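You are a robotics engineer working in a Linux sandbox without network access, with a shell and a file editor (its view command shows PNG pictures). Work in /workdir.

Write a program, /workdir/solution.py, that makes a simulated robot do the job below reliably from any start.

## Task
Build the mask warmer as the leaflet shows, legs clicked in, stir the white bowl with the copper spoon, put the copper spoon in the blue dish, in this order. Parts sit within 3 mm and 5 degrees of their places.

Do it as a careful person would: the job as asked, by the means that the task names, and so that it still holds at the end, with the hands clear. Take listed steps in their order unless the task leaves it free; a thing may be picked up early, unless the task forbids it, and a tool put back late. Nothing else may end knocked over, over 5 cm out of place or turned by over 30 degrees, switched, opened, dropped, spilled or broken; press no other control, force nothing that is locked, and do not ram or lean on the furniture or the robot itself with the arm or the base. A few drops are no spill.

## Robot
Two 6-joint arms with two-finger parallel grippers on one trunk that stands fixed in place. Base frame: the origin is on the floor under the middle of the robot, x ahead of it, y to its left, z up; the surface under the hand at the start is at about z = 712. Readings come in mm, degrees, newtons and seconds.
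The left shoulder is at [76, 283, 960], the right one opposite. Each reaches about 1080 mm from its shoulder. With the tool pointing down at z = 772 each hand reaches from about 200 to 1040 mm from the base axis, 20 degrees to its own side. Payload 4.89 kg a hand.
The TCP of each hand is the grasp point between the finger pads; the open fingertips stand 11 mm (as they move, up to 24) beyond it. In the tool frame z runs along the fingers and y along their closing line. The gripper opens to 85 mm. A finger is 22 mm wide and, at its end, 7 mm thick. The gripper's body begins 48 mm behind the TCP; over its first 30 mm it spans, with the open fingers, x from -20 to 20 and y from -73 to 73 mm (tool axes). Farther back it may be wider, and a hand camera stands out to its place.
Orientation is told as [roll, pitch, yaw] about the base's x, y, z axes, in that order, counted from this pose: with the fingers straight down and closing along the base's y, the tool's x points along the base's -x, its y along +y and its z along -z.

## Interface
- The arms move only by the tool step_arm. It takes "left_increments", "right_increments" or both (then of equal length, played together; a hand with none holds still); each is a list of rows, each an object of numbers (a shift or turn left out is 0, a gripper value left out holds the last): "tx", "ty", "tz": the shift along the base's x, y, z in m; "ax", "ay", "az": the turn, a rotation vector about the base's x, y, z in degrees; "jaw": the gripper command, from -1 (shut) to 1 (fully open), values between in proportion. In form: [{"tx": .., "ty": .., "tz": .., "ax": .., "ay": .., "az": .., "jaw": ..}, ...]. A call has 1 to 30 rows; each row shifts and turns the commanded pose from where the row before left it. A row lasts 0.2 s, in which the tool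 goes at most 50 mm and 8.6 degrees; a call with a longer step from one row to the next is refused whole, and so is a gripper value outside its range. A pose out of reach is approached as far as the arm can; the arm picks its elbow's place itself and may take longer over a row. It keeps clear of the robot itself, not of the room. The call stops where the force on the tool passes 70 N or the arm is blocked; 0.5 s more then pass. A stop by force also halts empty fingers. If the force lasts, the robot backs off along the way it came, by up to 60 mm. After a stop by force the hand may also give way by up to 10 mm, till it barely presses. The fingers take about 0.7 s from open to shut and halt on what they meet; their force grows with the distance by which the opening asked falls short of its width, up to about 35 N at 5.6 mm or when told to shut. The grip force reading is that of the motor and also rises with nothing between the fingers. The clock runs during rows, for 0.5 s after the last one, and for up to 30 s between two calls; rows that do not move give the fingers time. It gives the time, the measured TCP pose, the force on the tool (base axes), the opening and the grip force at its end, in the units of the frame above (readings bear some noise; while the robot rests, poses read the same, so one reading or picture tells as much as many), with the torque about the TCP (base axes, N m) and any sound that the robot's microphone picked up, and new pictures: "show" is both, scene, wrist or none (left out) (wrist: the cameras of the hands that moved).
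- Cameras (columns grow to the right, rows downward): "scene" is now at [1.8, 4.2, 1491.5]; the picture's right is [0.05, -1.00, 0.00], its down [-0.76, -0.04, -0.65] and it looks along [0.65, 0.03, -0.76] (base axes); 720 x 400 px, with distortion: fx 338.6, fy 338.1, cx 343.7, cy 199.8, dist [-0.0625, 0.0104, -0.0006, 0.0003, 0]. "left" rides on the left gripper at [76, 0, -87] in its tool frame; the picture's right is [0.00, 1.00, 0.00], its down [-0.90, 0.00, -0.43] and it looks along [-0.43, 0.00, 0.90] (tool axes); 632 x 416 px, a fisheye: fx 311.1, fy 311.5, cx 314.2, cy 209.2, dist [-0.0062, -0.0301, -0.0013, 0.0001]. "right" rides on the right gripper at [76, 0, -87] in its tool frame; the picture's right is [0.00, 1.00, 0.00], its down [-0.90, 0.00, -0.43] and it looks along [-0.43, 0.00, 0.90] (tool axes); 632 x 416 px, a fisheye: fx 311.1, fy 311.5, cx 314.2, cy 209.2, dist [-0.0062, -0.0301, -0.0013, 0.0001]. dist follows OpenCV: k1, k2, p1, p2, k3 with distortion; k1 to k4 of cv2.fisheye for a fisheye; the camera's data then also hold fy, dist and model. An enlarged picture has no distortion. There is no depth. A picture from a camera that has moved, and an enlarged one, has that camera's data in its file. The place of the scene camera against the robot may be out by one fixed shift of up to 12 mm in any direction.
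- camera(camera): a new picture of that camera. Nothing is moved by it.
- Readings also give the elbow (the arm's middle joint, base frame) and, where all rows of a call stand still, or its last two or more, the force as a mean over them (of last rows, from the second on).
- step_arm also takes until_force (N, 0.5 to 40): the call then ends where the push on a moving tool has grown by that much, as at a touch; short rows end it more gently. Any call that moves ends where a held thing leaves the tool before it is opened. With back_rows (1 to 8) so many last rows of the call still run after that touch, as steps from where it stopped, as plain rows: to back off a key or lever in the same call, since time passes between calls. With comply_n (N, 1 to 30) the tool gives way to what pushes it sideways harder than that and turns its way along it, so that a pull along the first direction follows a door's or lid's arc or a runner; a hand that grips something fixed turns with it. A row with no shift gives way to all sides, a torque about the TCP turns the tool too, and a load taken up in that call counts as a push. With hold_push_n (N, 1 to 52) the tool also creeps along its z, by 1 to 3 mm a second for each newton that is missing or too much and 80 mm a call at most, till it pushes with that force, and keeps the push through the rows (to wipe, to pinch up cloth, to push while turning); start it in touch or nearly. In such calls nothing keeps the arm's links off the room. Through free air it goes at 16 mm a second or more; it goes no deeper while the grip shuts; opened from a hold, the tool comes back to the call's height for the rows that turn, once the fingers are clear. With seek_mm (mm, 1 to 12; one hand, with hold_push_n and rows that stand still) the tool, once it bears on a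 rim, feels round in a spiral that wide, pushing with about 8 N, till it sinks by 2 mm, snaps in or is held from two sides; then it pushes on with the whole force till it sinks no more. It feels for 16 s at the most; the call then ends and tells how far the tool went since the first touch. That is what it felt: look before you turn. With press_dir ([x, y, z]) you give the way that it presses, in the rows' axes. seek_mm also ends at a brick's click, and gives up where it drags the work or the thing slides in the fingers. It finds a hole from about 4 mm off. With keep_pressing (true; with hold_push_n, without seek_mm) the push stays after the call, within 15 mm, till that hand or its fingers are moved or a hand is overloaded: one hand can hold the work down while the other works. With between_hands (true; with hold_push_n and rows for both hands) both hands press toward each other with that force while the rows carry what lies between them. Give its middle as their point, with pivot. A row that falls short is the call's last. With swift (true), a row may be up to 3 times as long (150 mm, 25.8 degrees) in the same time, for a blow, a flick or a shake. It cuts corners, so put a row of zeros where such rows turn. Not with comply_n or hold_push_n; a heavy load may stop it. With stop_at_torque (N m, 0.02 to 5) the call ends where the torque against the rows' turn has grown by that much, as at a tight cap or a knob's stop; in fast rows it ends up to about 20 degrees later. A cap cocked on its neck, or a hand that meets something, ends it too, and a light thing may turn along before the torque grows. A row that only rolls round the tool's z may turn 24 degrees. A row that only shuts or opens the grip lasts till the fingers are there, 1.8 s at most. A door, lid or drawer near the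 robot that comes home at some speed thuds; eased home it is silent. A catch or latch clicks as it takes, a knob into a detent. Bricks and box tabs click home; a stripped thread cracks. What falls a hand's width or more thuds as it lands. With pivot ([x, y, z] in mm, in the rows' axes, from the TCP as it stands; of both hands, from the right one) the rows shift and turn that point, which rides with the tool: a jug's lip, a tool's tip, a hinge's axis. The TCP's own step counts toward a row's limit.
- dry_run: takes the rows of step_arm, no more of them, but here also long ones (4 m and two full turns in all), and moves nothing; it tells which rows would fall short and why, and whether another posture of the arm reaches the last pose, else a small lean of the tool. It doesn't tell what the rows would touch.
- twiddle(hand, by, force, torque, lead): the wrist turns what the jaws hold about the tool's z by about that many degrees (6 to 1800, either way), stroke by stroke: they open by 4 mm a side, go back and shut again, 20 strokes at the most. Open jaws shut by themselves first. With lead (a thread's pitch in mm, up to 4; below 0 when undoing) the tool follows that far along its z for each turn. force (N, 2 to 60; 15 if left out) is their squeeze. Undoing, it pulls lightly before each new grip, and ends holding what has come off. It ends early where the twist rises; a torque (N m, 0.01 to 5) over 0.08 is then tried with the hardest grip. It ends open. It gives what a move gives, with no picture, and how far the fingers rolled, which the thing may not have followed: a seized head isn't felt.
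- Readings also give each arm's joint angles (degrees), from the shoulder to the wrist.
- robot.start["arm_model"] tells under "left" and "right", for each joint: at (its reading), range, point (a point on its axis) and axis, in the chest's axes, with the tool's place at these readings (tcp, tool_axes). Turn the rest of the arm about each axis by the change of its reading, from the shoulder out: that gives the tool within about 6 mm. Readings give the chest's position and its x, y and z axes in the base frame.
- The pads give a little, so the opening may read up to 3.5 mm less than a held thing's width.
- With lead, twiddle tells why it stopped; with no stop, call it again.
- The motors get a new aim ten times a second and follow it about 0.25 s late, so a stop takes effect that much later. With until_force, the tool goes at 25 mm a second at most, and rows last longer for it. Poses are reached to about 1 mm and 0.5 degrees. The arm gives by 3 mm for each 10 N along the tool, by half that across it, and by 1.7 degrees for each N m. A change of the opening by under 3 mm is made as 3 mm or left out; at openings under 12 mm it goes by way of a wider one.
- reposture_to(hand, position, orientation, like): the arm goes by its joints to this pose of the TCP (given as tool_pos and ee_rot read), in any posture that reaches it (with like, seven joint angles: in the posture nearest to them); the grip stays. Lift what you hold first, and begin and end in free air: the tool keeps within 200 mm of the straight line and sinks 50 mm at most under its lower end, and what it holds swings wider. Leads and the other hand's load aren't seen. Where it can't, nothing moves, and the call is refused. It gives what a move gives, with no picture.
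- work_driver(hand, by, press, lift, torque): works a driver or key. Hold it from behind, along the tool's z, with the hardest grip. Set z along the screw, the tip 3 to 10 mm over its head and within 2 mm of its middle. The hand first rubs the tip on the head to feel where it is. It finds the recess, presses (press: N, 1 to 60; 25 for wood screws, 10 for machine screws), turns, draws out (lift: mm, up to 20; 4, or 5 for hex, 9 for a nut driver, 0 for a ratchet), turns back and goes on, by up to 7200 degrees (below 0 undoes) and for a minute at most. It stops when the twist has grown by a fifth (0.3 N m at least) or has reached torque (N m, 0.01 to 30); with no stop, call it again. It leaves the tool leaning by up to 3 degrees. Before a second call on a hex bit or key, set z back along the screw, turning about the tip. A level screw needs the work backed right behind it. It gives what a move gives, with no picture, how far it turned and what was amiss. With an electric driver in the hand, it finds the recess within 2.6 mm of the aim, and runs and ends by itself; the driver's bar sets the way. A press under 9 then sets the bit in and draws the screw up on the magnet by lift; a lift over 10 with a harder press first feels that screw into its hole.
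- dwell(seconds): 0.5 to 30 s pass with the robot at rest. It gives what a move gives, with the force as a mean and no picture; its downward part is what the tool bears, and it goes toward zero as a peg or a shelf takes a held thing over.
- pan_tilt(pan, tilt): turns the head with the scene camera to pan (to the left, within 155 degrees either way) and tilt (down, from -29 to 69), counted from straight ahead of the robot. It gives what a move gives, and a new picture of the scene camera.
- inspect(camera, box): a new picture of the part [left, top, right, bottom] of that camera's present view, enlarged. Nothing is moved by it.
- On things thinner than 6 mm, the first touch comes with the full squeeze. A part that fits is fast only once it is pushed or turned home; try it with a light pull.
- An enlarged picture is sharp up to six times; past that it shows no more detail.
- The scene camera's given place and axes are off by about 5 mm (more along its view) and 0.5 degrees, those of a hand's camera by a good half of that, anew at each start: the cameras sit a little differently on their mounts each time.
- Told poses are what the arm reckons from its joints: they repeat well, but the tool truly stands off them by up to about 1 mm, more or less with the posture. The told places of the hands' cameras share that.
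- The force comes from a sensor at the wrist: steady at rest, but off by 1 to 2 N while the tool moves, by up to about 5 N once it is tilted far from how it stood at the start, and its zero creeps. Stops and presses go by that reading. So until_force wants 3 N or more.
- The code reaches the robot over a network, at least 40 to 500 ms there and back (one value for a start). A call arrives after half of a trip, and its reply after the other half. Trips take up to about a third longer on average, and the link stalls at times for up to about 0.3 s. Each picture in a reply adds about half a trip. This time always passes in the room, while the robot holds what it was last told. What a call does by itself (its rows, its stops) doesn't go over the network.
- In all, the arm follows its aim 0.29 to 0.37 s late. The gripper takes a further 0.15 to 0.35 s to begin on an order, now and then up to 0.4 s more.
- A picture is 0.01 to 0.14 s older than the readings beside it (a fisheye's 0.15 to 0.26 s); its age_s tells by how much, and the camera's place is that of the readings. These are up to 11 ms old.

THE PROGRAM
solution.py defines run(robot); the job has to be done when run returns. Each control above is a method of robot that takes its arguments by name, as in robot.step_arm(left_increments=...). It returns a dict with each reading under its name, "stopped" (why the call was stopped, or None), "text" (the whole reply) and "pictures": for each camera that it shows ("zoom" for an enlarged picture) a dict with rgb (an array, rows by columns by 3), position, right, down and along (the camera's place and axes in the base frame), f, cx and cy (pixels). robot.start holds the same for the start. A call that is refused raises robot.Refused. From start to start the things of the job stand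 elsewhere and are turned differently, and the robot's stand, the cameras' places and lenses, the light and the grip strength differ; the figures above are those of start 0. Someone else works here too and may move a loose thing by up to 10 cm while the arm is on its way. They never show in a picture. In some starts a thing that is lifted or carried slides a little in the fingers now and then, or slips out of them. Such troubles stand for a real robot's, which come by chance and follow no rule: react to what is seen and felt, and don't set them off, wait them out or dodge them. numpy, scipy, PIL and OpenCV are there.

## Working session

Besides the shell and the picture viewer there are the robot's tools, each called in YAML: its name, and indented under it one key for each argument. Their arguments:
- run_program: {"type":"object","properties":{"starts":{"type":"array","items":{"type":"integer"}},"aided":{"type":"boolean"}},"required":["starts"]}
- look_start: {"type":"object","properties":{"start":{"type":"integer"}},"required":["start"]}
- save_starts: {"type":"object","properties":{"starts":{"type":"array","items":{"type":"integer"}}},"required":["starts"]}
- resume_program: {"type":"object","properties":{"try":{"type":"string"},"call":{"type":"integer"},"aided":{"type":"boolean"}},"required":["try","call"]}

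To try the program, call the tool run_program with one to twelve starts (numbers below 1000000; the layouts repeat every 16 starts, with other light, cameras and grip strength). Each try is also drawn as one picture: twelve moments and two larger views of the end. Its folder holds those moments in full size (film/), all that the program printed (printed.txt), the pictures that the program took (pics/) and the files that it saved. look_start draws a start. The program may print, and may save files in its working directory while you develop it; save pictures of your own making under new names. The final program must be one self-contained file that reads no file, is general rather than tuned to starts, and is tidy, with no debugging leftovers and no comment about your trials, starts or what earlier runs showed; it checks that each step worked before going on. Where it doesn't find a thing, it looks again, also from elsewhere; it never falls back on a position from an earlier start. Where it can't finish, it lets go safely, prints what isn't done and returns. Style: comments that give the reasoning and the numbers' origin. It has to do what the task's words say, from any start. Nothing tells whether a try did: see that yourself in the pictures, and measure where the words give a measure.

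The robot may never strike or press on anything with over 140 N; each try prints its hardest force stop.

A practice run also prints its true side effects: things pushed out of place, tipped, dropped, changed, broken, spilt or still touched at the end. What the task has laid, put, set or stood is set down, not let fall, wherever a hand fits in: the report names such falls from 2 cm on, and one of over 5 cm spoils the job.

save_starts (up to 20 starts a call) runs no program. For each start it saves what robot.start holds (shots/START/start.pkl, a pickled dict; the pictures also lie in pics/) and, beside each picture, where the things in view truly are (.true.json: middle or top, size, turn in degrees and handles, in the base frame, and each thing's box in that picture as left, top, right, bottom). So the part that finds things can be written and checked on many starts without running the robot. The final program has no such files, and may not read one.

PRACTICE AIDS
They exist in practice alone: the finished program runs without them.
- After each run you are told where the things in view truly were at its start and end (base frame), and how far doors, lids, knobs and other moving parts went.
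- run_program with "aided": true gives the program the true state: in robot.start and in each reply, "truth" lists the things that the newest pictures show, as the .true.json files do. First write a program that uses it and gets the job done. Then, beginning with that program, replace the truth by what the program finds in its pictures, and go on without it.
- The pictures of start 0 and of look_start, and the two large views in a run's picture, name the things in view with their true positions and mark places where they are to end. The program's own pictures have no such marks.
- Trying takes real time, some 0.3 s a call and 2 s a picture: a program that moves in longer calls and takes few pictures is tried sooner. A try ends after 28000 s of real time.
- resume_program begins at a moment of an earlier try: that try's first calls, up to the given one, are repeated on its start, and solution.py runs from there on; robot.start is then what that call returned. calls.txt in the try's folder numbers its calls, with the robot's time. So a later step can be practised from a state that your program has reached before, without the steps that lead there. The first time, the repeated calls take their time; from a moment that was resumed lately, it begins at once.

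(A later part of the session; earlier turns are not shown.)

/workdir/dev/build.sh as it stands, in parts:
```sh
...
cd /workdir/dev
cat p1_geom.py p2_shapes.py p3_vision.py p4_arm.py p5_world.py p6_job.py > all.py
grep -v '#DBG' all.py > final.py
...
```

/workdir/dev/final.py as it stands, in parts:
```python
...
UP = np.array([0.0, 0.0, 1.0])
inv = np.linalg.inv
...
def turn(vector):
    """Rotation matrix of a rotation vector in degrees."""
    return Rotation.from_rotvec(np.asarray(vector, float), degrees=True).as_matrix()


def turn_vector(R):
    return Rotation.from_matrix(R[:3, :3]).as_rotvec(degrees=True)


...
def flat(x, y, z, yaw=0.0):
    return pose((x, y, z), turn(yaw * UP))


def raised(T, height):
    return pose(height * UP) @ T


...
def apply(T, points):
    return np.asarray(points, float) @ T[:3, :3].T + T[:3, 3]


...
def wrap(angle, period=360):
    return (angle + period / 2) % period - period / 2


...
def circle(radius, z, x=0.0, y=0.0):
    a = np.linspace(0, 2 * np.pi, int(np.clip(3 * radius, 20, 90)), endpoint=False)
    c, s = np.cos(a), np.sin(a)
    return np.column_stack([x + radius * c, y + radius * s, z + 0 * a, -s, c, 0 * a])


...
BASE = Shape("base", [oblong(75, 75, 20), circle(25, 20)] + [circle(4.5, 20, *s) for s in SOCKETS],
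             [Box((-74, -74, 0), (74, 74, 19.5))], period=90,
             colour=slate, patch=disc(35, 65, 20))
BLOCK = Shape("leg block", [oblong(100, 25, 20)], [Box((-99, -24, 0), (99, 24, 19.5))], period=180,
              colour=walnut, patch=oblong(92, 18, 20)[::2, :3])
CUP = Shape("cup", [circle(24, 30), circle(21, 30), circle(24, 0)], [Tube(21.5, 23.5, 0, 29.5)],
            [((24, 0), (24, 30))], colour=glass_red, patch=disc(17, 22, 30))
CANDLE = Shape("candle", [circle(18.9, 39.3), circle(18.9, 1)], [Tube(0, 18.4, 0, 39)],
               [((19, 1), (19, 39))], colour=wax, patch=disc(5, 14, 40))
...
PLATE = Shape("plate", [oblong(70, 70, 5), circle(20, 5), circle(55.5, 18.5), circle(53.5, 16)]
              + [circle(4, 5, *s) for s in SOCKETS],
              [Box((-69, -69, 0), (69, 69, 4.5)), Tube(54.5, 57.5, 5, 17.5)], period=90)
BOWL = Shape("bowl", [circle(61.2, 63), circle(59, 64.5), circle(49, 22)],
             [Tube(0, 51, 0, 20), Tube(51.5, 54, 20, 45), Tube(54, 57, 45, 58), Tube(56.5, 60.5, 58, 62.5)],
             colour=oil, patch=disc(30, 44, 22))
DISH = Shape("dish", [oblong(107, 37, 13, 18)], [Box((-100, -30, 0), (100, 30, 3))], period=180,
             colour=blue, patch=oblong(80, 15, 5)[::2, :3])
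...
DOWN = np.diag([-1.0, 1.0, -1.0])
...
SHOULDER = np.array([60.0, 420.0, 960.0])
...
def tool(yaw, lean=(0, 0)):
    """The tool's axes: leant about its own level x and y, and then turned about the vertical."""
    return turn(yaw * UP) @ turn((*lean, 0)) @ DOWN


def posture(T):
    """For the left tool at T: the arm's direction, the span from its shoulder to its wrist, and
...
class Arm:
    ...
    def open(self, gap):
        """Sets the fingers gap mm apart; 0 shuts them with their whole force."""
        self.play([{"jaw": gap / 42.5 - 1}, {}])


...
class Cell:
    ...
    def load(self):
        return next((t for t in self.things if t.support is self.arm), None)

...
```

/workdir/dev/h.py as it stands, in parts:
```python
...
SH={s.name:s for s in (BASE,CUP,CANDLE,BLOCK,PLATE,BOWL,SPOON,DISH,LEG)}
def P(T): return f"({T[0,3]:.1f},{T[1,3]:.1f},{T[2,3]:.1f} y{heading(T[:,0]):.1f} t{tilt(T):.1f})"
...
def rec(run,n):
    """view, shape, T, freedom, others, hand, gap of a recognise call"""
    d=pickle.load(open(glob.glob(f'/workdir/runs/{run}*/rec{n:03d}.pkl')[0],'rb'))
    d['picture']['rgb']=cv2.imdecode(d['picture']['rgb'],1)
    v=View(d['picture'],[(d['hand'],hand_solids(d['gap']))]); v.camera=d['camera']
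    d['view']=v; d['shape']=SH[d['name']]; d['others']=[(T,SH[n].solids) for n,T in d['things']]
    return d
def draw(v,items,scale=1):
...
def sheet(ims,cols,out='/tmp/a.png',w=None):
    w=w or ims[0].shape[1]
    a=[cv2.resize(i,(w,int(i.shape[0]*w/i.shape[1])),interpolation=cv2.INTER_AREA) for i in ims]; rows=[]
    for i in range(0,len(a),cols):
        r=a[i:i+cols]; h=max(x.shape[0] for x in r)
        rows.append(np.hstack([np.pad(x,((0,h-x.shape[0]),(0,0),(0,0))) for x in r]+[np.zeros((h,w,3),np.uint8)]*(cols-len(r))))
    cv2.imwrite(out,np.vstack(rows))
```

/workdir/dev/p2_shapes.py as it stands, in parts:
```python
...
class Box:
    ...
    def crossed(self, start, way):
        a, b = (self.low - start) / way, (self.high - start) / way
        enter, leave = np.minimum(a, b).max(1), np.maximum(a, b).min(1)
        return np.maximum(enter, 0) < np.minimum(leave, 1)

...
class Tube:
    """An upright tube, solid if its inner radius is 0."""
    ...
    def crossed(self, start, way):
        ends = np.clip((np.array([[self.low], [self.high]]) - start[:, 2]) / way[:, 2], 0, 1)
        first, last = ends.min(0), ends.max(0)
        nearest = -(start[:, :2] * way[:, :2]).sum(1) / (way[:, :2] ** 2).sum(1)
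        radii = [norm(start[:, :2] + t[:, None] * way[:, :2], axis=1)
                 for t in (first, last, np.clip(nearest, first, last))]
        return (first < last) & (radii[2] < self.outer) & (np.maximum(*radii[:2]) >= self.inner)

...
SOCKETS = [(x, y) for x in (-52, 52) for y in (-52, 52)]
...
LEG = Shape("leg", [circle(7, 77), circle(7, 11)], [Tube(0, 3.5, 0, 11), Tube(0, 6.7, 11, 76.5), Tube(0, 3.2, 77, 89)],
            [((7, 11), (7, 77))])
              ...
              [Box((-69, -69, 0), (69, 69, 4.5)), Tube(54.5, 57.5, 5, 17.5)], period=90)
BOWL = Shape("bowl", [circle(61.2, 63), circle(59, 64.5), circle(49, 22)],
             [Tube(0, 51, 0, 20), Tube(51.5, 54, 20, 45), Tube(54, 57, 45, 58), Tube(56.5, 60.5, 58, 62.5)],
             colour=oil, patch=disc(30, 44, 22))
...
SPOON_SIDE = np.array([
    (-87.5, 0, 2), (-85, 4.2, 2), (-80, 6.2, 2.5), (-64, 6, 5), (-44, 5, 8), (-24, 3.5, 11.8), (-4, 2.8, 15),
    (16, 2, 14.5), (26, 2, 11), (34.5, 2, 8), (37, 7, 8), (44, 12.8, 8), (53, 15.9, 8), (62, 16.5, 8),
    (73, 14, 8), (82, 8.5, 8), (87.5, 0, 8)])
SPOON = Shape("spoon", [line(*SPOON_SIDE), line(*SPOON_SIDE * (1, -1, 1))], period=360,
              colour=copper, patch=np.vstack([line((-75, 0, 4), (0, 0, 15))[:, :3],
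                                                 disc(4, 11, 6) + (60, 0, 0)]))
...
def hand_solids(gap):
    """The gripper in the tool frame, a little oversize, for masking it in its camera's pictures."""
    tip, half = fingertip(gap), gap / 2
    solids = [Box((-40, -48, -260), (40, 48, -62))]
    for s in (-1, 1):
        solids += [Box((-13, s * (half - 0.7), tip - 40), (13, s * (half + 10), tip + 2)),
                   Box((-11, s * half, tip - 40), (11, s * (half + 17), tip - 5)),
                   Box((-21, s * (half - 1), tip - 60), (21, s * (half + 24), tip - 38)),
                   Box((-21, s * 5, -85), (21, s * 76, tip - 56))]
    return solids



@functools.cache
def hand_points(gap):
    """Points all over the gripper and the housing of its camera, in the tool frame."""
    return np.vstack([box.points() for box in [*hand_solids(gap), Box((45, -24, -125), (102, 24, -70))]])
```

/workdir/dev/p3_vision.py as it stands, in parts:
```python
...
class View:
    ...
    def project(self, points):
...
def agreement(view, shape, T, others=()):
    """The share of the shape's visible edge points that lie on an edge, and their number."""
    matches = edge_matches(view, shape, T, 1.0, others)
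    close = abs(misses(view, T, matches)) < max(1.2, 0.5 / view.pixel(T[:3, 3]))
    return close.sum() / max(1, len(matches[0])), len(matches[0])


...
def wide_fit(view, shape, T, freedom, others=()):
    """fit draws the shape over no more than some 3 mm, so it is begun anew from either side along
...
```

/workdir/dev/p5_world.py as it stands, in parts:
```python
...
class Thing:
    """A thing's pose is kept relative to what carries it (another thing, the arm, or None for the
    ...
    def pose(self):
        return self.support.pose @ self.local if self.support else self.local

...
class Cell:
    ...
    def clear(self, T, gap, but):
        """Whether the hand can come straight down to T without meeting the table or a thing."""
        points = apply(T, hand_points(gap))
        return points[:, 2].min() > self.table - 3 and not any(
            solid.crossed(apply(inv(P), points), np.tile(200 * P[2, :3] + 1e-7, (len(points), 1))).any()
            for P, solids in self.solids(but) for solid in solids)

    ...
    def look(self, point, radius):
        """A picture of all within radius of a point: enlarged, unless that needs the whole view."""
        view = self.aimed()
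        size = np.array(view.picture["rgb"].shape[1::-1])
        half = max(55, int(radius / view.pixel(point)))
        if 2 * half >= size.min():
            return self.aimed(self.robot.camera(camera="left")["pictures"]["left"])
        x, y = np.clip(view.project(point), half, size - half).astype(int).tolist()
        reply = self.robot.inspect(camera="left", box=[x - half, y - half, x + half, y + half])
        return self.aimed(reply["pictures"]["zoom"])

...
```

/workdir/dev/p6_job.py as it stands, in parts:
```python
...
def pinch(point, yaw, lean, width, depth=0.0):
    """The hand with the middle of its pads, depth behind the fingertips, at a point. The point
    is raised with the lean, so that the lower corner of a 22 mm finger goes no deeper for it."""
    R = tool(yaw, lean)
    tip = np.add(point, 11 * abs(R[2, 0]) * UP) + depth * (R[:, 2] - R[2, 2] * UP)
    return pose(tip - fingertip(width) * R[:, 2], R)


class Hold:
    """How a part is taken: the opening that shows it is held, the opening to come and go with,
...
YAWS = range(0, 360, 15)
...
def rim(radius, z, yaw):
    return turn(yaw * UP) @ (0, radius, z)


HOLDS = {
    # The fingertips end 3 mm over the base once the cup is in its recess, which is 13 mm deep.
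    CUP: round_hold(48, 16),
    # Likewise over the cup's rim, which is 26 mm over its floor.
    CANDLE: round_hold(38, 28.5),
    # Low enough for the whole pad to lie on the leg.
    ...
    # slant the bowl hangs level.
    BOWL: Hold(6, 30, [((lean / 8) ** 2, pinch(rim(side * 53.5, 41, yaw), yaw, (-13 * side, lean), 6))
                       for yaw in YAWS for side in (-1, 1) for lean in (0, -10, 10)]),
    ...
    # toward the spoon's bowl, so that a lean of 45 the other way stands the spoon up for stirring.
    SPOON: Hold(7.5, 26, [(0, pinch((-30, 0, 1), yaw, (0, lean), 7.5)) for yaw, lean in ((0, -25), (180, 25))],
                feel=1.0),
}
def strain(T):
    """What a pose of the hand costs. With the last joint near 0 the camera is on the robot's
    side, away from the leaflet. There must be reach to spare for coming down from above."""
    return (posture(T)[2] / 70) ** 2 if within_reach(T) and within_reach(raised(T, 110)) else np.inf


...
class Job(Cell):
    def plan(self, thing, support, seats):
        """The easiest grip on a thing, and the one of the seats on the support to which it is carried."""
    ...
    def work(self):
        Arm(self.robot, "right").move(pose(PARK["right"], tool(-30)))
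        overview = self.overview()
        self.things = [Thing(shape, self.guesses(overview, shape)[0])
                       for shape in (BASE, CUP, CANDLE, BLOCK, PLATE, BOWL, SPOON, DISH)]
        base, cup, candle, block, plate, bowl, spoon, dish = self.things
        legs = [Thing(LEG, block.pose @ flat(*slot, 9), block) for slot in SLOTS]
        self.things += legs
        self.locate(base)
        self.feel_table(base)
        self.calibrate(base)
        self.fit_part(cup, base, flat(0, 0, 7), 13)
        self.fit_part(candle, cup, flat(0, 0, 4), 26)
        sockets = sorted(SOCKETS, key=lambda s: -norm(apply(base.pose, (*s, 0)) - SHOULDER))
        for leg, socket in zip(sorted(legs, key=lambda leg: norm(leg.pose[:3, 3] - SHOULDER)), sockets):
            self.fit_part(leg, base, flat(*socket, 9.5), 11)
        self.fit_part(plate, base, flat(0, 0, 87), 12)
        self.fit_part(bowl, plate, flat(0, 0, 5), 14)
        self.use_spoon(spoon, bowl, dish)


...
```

View /tmp/a.png

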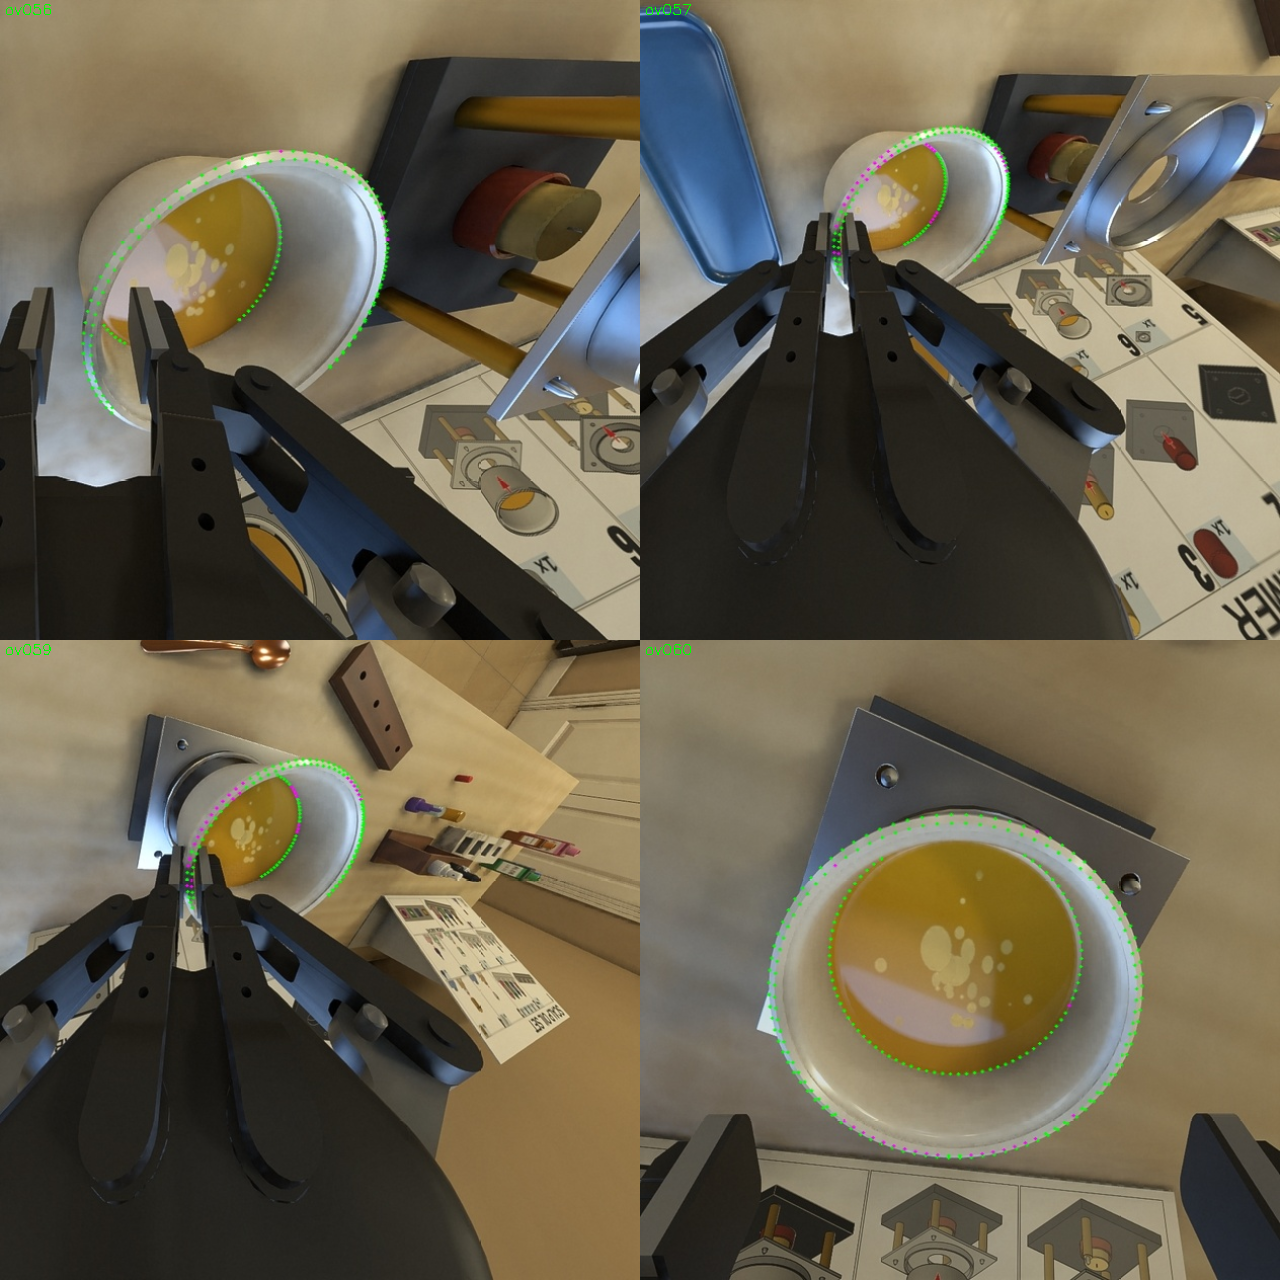

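```bash
cd /workdir/dev; cat > t2.py <<'EOF'
exec(open('h.py').read())
ims=[]
for n in (55,56):
    d=rec('017',n); v=d['view']; F=d['F']; print(P(F),v.camera[:3,3]-F[:3,3])
    im=cv2.resize(np.uint8(v.picture['rgb'])[...,::-1],None,fx=2,fy=2,interpolation=cv2.INTER_CUBIC)
    im=np.uint8(np.clip((im.astype(float)-70)*1.9,0,255))
    for (r,z),c in (((50,0),(0,0,255)),((52,20),(0,255,255)),((56,55),(255,0,0)),((61.2,63),(0,255,0))):
        for p in v.project(apply(F,circle(r,z)[:,:3])): cv2.circle(im,tuple(np.int32(((p+.5)*2-.5)*4)),5,c,-1,cv2.LINE_AA,2)
    px=v.project(apply(F,BOWL.points))*2; a=np.maximum(px.min(0)-60,0).astype(int); b=(px.max(0)+60).astype(int)
    ims.append(im[a[1]:b[1],a[0]:b[0]])
sheet(ims,2,w=800)
EOF
python t2.py
```

```text
(645.1,-149.5,712.2 y0.0 t0.0) [-110.74   -3.    196.65]
(645.1,-149.7,712.2 y0.0 t0.0) [-110.73   -2.38  150.65]
```

View /tmp/a.png

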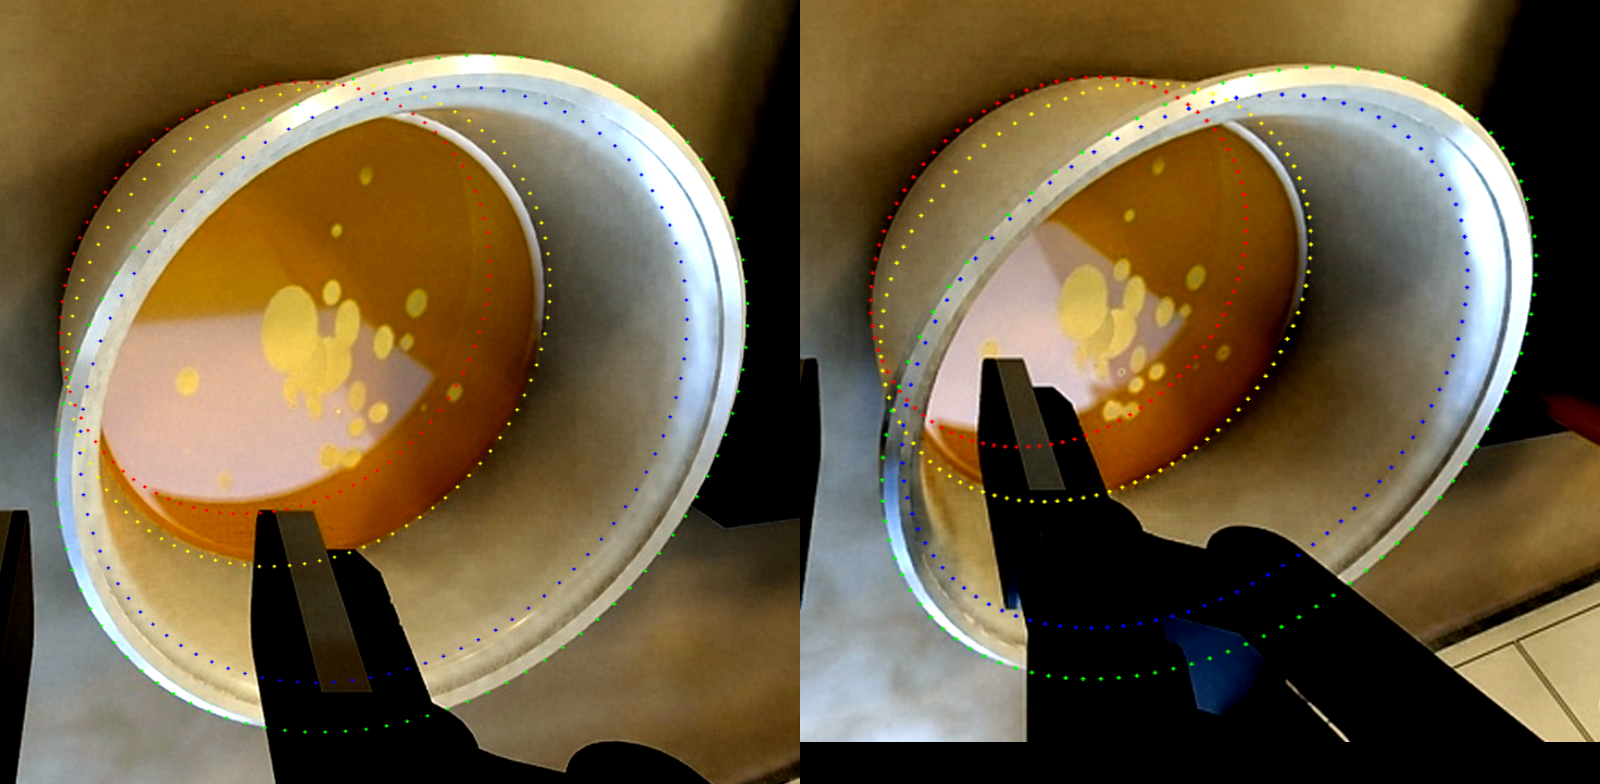

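```bash
cd /workdir/dev; python - <<'EOF'
s=open('p2_shapes.py').read()
s=s.replace('''[circle(61.2, 63), circle(59, 64.5), circle(49, 22)],
             [Tube(0, 51, 0, 20), Tube(51.5, 54, 20, 45),''','''[circle(61.2, 63), circle(59, 64.5), circle(49, 22), circle(50.2, 0.7)],
             [Tube(0, 49.8, 0, 20), Tube(51.5, 54, 20, 45),''')
open('p2_shapes.py','w').write(s)
EOF
cat > t2.py <<'EOF'
exec(open('h.py').read())
ims=[]
for n in (55,56,57,59,60):
    d=rec('017',n); v=d['view']; F=d['F']
    G=wide_fit(v,BOWL,F,d['freedom']); print(P(F),P(G),agreement(v,BOWL,F),agreement(v,BOWL,G),turn_vector(G@inv(F))@d['hand'][:3,:3])
    if n in(57,59):
        im=draw(v,[(BOWL,G)],4)
        px=v.project(apply(F,BOWL.points))*4; a=np.maximum(px.min(0)-60,0).astype(int); b=(px.max(0)+60).astype(int)
        ims.append(im[a[1]:b[1],a[0]:b[0]])
sheet(ims,2,w=800)
# spoon plan
d=rec('017',62); S=d['F']; things=d['things']; D=[T for n,T in things if n=='dish'][0]
for c,g in HOLDS[SPOON].grips:
    print('pick',np.round(posture(S@g)),strain(S@g))
    for yaw in (0,180):
        T=D@flat(0,0,3,yaw)@g; print('   place',np.round(posture(T)),strain(T))
    for T in (S@g,D@flat(0,0,3,0)@g,D@flat(0,0,3,180)@g):
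        pts=apply(T,hand_points(26)); print('  low',pts[:,2].min(),[n for n,Pp in things for so in SH[n].solids if so.crossed(apply(inv(Pp),pts),np.tile(200*Pp[2,:3]+1e-7,(len(pts),1))).any()])
EOF
python t2.py
```

```text
(645.1,-149.5,712.2 y0.0 t0.0) (645.1,-149.5,712.2 y0.0 t0.0) (np.float64(0.8981481481481481), 216) (np.float64(0.9074074074074074), 216) [0. 0. 0.]
(645.1,-149.7,712.2 y0.0 t0.0) (645.1,-149.7,712.2 y0.0 t0.0) (np.float64(0.907608695652174), 184) (np.float64(0.8967391304347826), 184) [0. 0. 0.]
(644.4,-152.7,738.0 y-0.0 t3.9) (642.6,-152.5,738.4 y0.4 t2.6) (np.float64(0.7005649717514124), 177) (np.float64(0.8729281767955801), 181) [-0.94  1.22 -0.12]
(768.1,-4.7,833.4 y14.6 t0.2) (766.5,-5.5,834.2 y14.9 t1.2) (np.float64(0.6892655367231638), 177) (np.float64(0.8388888888888889), 180) [-0.64  0.84 -0.12]
(765.7,-6.6,803.2 y15.4 t0.4) (765.7,-6.6,803.2 y15.4 t0.4) (np.float64(0.9031007751937985), 258) (np.float64(0.9108527131782945), 258) [ 0.01 -0.03 -0.  ]
pick [-29. 569.  90.] 1.6548800786699072
   place [ -44.  854. -176.] inf
   place [-46. 575.   6.] 0.007855521758411527
  low 710.7849089168302 ['plate']
  low 713.7849089168302 ['dish']
  low 713.7849089168302 ['dish']
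pick [-29. 569. -90.] 1.6512433703971938
   place [-44. 854.   4.] inf
   place [ -46.  575. -174.] inf
  low 710.7849089168302 ['plate']
  low 713.7849089168302 ['dish']
  low 713.7849089168302 ['dish']
```

View /tmp/a.png

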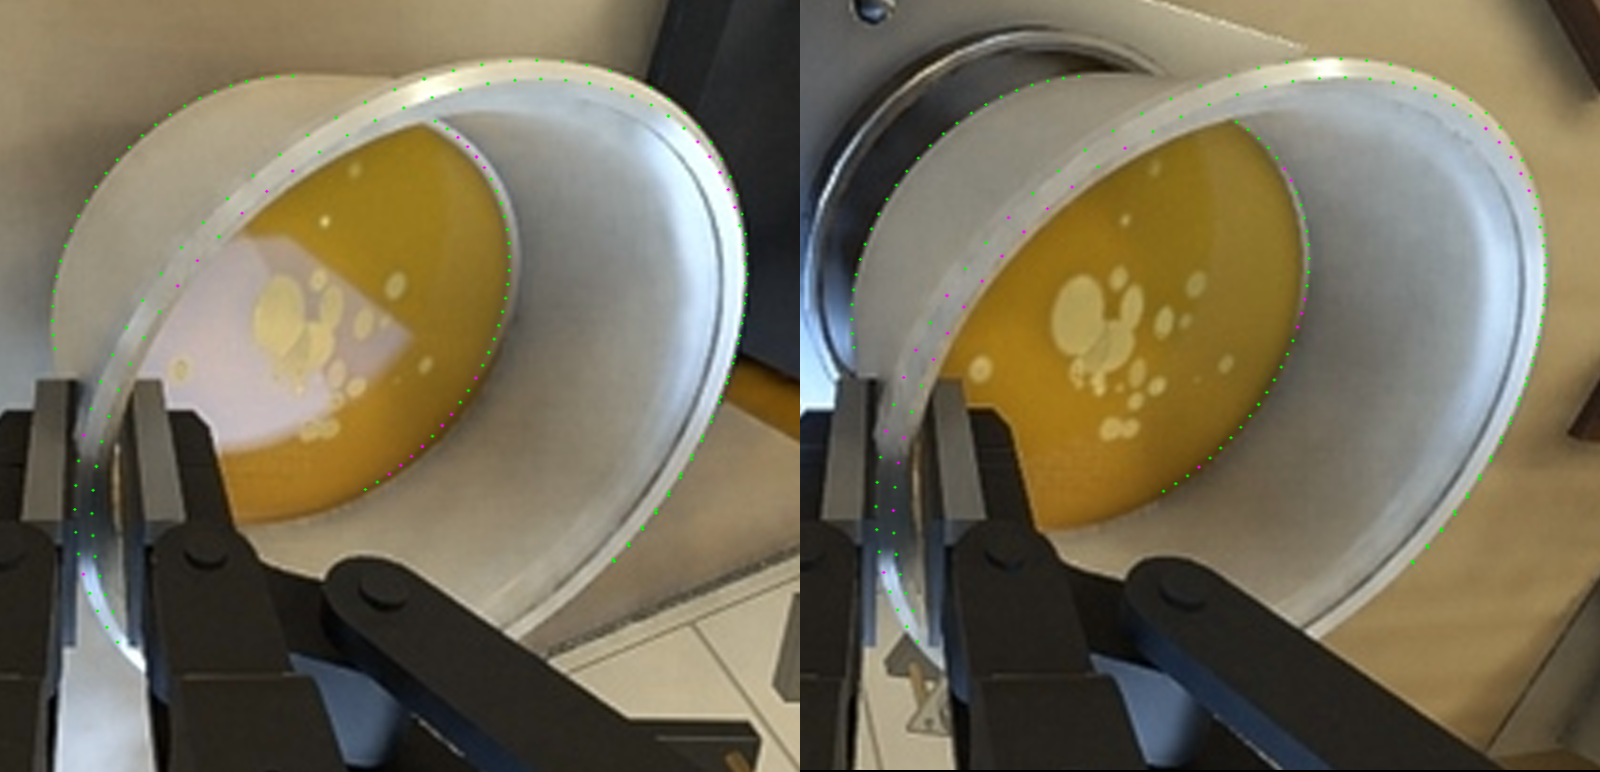

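```bash
cd /workdir/dev; python - <<'EOF'
import json
L=json.load(open('layouts.json')); print(json.dumps(L[0])[:900])
EOF
```

```text
{"base": [768.0, -4.0, -135.0], "cup": [580.0, -33.0, 127.0], "candle": [462.0, -5.0, 83.0], "plate": [963.0, 151.0, 45.0], "bowl": [645.0, -150.0, -42.0], "spoon": [648.0, 102.0, 61.0], "dish": [537.0, -240.0, -39.0], "leaflet": [995.0, -173.0, -120.0], "block": [831.0, 291.0, -159.0]}
```

```bash
cd /workdir/dev; cat > t3.py <<'EOF'
exec(open('h.py').read())
LAY=json.load(open('layouts.json'))
im=np.full((4*330,4*400,3),255,np.uint8)
for i,L in enumerate(LAY):
    T={k:flat(v[0],v[1],712,v[2]) for k,v in L.items()}
    B=T['base']
    def px(p): 
        q=apply(inv(B),p) ; return np.int32(np.c_[200+q[:,0]*-0.5, 165-q[:,1]*-0.5]+( (i%4)*400,(i//4)*330))
    for k,sh in (('base',BASE),('cup',CUP),('candle',CANDLE),('plate',PLATE),('bowl',BOWL),('spoon',SPOON),('dish',DISH),('block',BLOCK)):
        for p in px(apply(T[k],sh.edges[:,:3])): cv2.circle(im,tuple(p),1 if k=='spoon' else 0,(0,0,255) if k=='spoon' else (0,0,0),-1)
    p=px(np.array([T['leaflet'][:3,3],SHOULDER]));cv2.circle(im,tuple(p[0]),5,(255,0,0),-1)
    cv2.putText(im,str(i),((i%4)*400+5,(i//4)*330+20),0,.6,(0,128,0))
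    print(i,apply(inv(B)@T['spoon'],(-30,0,0))[:2].round(),round(wrap(L['spoon'][2]-L['base'][2])))
cv2.imwrite('/tmp/a.png',im)
EOF
python t3.py
```

```text
0 [  39. -152.] -164
1 [ -19. -142.] -180
2 [  36. -149.] -138Traceback (most recent call last):
  File "/workdir/dev/t3.py", line 5, in <module>
    T={k:flat(v[0],v[1],712,v[2]) for k,v in L.items()}
              ~^^^
TypeError: 'NoneType' object is not subscriptable
```

View /tmp/a.png

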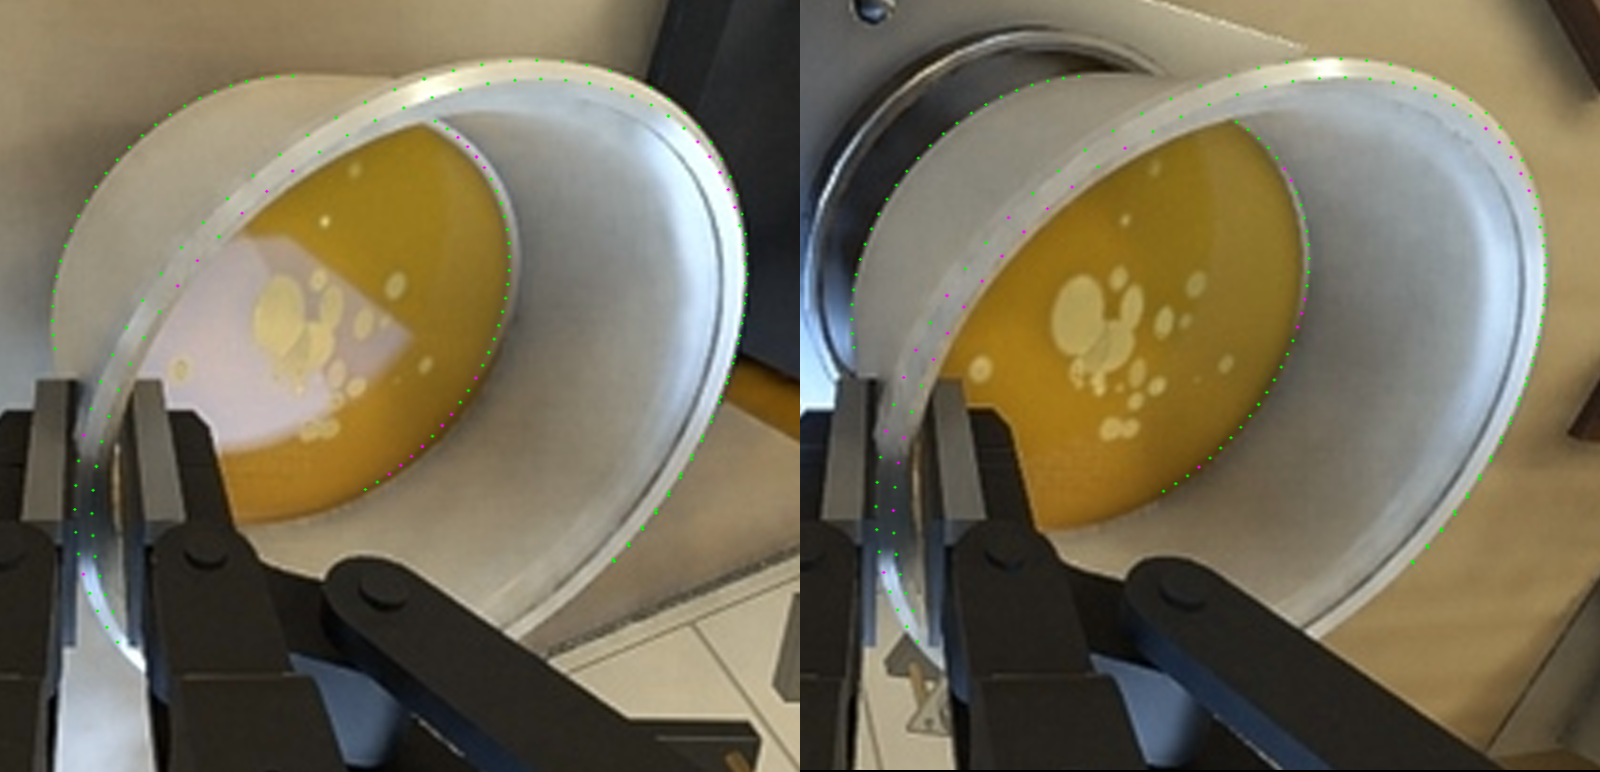

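```bash
cd /workdir/dev; sed -i 's/for k,v in L.items()}/for k,v in L.items() if v}/; s/        for p in px(apply(T\[k\]/        if k not in T: continue\n        for p in px(apply(T[k]/' t3.py; python t3.py
```

```text
0 [  39. -152.] -164
1 [ -19. -142.] -180
2 [  36. -149.] -138Traceback (most recent call last):
  File "/workdir/dev/t3.py", line 12, in <module>
    p=px(np.array([T['leaflet'][:3,3],SHOULDER]));cv2.circle(im,tuple(p[0]),5,(255,0,0),-1)
                   ~^^^^^^^^^^^
KeyError: 'leaflet'
```

View /tmp/a.png

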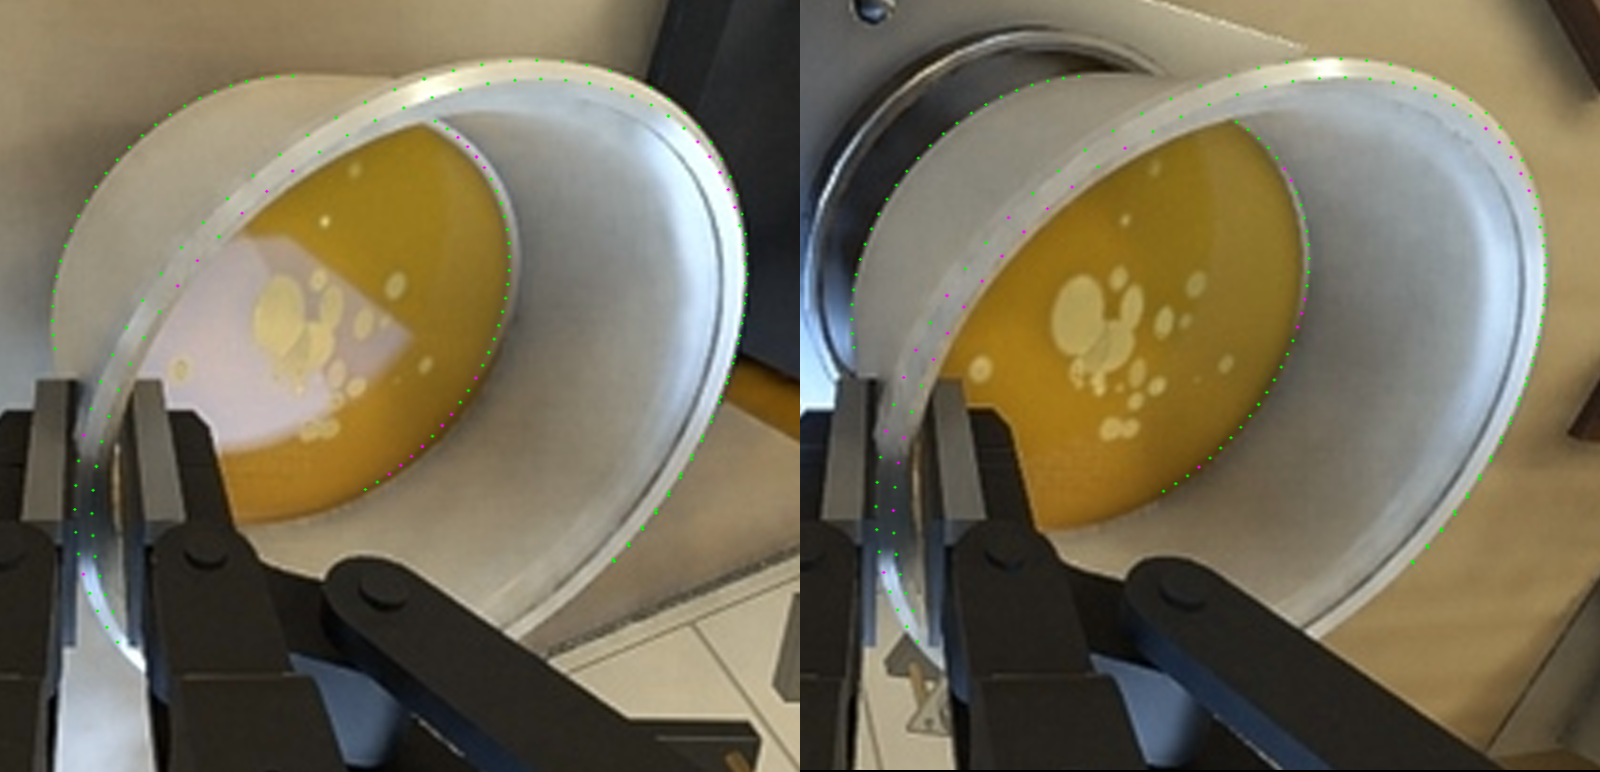

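```bash
cd /workdir/dev; sed -i "s/^    p=px(np.array(\[T\['leaflet'\].*/    if 'leaflet' in T: cv2.circle(im,tuple(px(T['leaflet'][None,:3,3])[0]),5,(255,0,0),-1)/" t3.py; python t3.py
```

```text
0 [  39. -152.] -164
1 [ -19. -142.] -180
2 [  36. -149.] -138
3 [  15. -143.] 172
4 [ -35. -186.] 15
5 [  14. -114.] 179
6 [   7. -144.] 176
7 [ -17. -133.] -167
8 [  31. -200.] 176
9 [  18. -159.] -161
10 [  23. -162.] 176
11 [ 112. -132.] -8
12 [ -53. -180.] 25
13 [ -69. -146.] -49
14 [  29. -141.] -179
15 [ -34. -147.] 3
```

View /tmp/a.png

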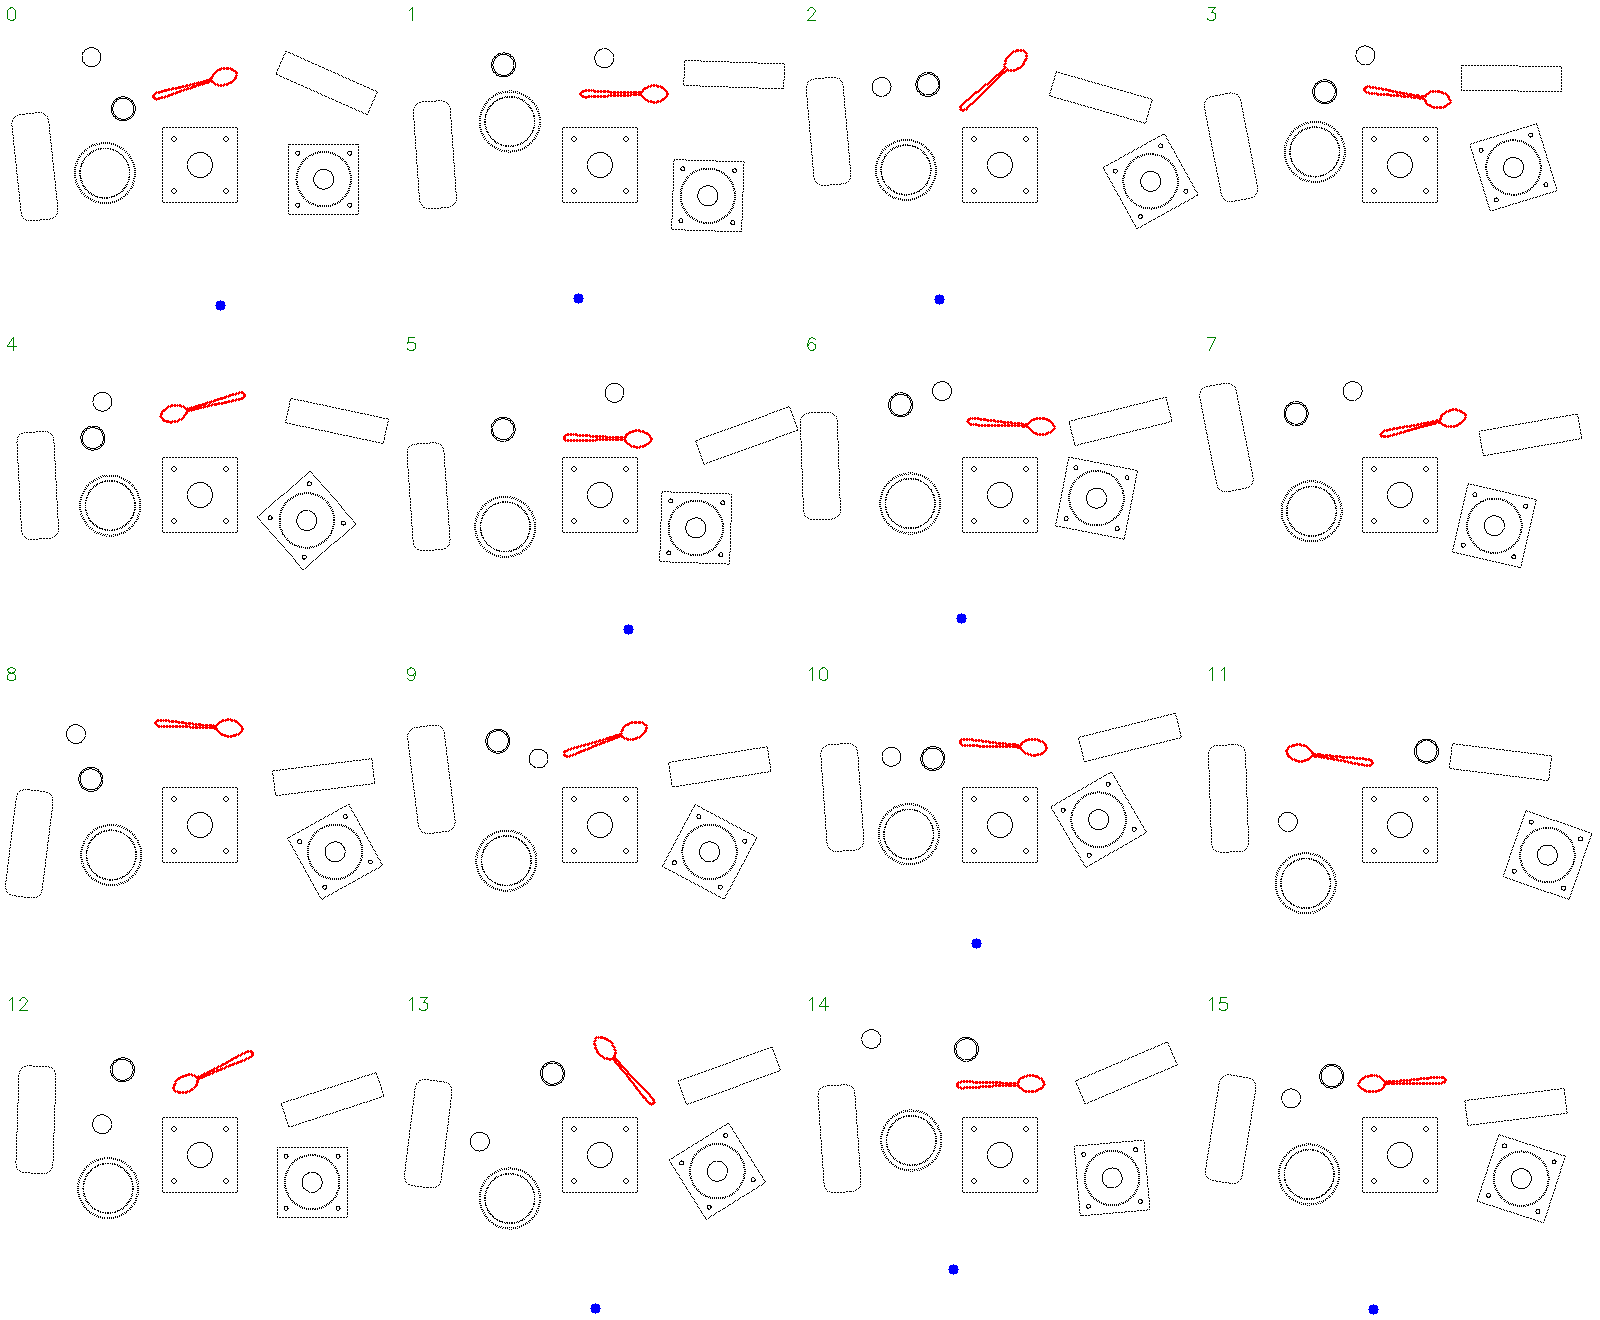

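```bash
cd /workdir/dev; python - <<'EOF'
s=open('p2_shapes.py').read()
s=s.replace("Box((-21, s * 5, -85), (21, s * 76, tip - 56))]","Box((-21, s * 5, -85), (21, s * (67 + gap / 9), tip - 56))]")
s=s.replace("    return solids\n\n\n\n","    return solids\n\n\n")
open('p2_shapes.py','w').write(s)
s=open('p5_world.py').read()
s=s.replace("        if 2 * half >= size.min():","        if half > 140:")
open('p5_world.py','w').write(s)
s=open('p6_job.py').read()
s=s.replace('''    """The hand with the middle of its pads, depth behind the fingertips, at a point. The point
    is raised with the lean, so that the lower corner of a 22 mm finger goes no deeper for it."""
    R = tool(yaw, lean)
    tip = np.add(point, 11 * abs(R[2, 0]) * UP) + depth * (R[:, 2] - R[2, 2] * UP)''','''    """The hand with the middle of its pads, depth behind the fingertips, over a point. It is raised
    with the lean, so that the lowest corner of the open fingertips is at that point's height."""
    R = tool(yaw, lean)
    tip = np.add(point, abs(R[2, :2]) @ (11, 16) * UP) + depth * (R[:, 2] - R[2, 2] * UP)''')
s=s.replace("rim(side * 53.5, 41, yaw)","rim(side * 53.5, 37.5, yaw)")
s=s.replace('''    SPOON: Hold(7.5, 26, [(0, pinch((-30, 0, 1), yaw, (0, lean), 7.5)) for yaw, lean in ((0, -25), (180, 25))],
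                feel=1.0),''','''    # Beside the built warmer the hand must also lean sideways to keep its knuckles off the plate.
    SPOON: Hold(7, 18, [((side / 7) ** 2 + (25 - lean) / 8, pinch((-20, 0, 1), 0, (side, -lean), 7, 6))
                        for side in range(-25, 26, 5) for lean in (25, 12)], feel=1.0),''')
s=s.replace("flat(0, 0, 87)","flat(0, 0, 86)")
open('p6_job.py','w').write(s)
EOF
cat > t4.py <<'EOF'
exec(open('h.py').read())
LAY=json.load(open('layouts.json'))
class A: pass
for i,L in enumerate(LAY):
    if not all(L[k] for k in ('dish','block','plate')): print(i,'missing',[k for k in L if not L[k]])
    T={k:flat(v[0],v[1],712,v[2]) for k,v in L.items() if v}
    j=Job.__new__(Job); j.table=712; j.arm=A()
    base=Thing(BASE,T['base']); plate=Thing(PLATE,raised(T['base'],86),base); bowl=Thing(BOWL,raised(T['base'],91),plate)
    spoon=Thing(SPOON,T['spoon']); dish=Thing(DISH,T['dish']); j.things=[base,plate,bowl,spoon,dish]+[Thing(LEG,T['base']@flat(*s,9.5),base) for s in SOCKETS]
    try:
        g,seat=j.plan(spoon,dish,[flat(0,0,3,y) for y in (0,180)])
        up=pose((5,0,9),turn((0,70,0)))@pose(-SPOON_SIDE[-1]*(1,0,1))
        t=min((flat(0,0,0,y)@up for y in YAWS),key=lambda t:strain(bowl.pose@t@g)); H=bowl.pose@t@g
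        print(i,turn_vector(g[:3,:3]@DOWN).round(),np.round(posture(spoon.pose@g)),np.round(posture(dish.pose@seat@g)),'stir',np.round(posture(H)),H[:3,2].round(2),(H[:3,3]-bowl.pose[:3,3]).round(),j.clear(H,7,[spoon]))
    except Trouble as e: print(i,e)
EOF
python t4.py
```

```text
0 [  0. -25.   0.] [-28. 566.  89.] [-46. 587.   6.] stir [-11. 751.  64.] [-0.35 -0.61 -0.71] [ -8. -14. 124.] True
1 [  0. -25.   0.] [-19. 569.  62.] [-41. 553.   0.] stir [ -8. 725.  80.] [-0.18 -0.68 -0.71] [ -4. -15. 124.] True
2 [ -5. -25.   0.] [-40. 595. 129.] [-58. 562.  18.] stir [-21. 718.  62.] [-0.44 -0.56 -0.71] [-12.  -9. 124.] True
3 [  0. -25.   0.] [-27. 588.  62.] [-47. 604.  12.] stir [-12. 745.  86.] [-0.18 -0.68 -0.71] [ -4. -15. 124.] True
4 [  0. -25.   0.] [  -1.  522. -121.] [-45. 512.   2.] stir [-10. 757.  46.] [-0.5  -0.5  -0.71] [-11. -11. 124.] True
5 [-25. -25.   0.] [-30. 381.  69.] [-46. 489.  11.] stir [-17. 753.   7.] [-0.71 -0.23 -0.66] [-10.  10. 125.] True
6 [  0. -25.   0.] [-33. 486.  72.] [-58. 517.  13.] stir [-16. 715.  52.] [-0.5  -0.5  -0.71] [-11. -11. 124.] True
7 [-10. -12.   0.] [-21. 481.  78.] [-48. 466.  15.] stir [ -9. 703.  45.] [-0.47 -0.71 -0.52] [-11.  -7. 121.] True
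8 [  0. -25.   0.] [-25. 484.  64.] [-44. 618.  -7.] stir [-11. 751.  64.] [-0.35 -0.61 -0.71] [ -8. -14. 124.] True
9 [  0. -25.   0.] [-38. 513. 104.] [-62. 505.  22.] stir [-21. 745.  41.] [-0.61 -0.35 -0.71] [-14.  -8. 124.] True
10 [  0. -25.   0.] [-40. 573.  80.] [-57. 618.  14.] stir [-22. 741.  79.] [-0.35 -0.61 -0.71] [ -8. -14. 124.] True
11 [  0. -25.   0.] [ -19.  599. -127.] [-46. 531.   3.] stir [-11. 751.  64.] [-0.35 -0.61 -0.71] [ -8. -14. 124.] True
12 [  0. -25.   0.] [   4.  547. -116.] [-39. 449.  -8.] stir [ -6. 733.  58.] [-0.35 -0.61 -0.71] [ -8. -14. 124.] True
13 there is no room to take the spoon
14 [  0. -25.   0.] [-28. 603.  73.] [-45. 598.   3.] stir [-12. 745.  86.] [-0.18 -0.68 -0.71] [ -4. -15. 124.] True
15 [  0. -25.   0.] [  -8.  552. -127.] [-48. 490.  -5.] stir [-13. 734.  49.] [-0.5  -0.5  -0.71] [-11. -11. 124.] True
```

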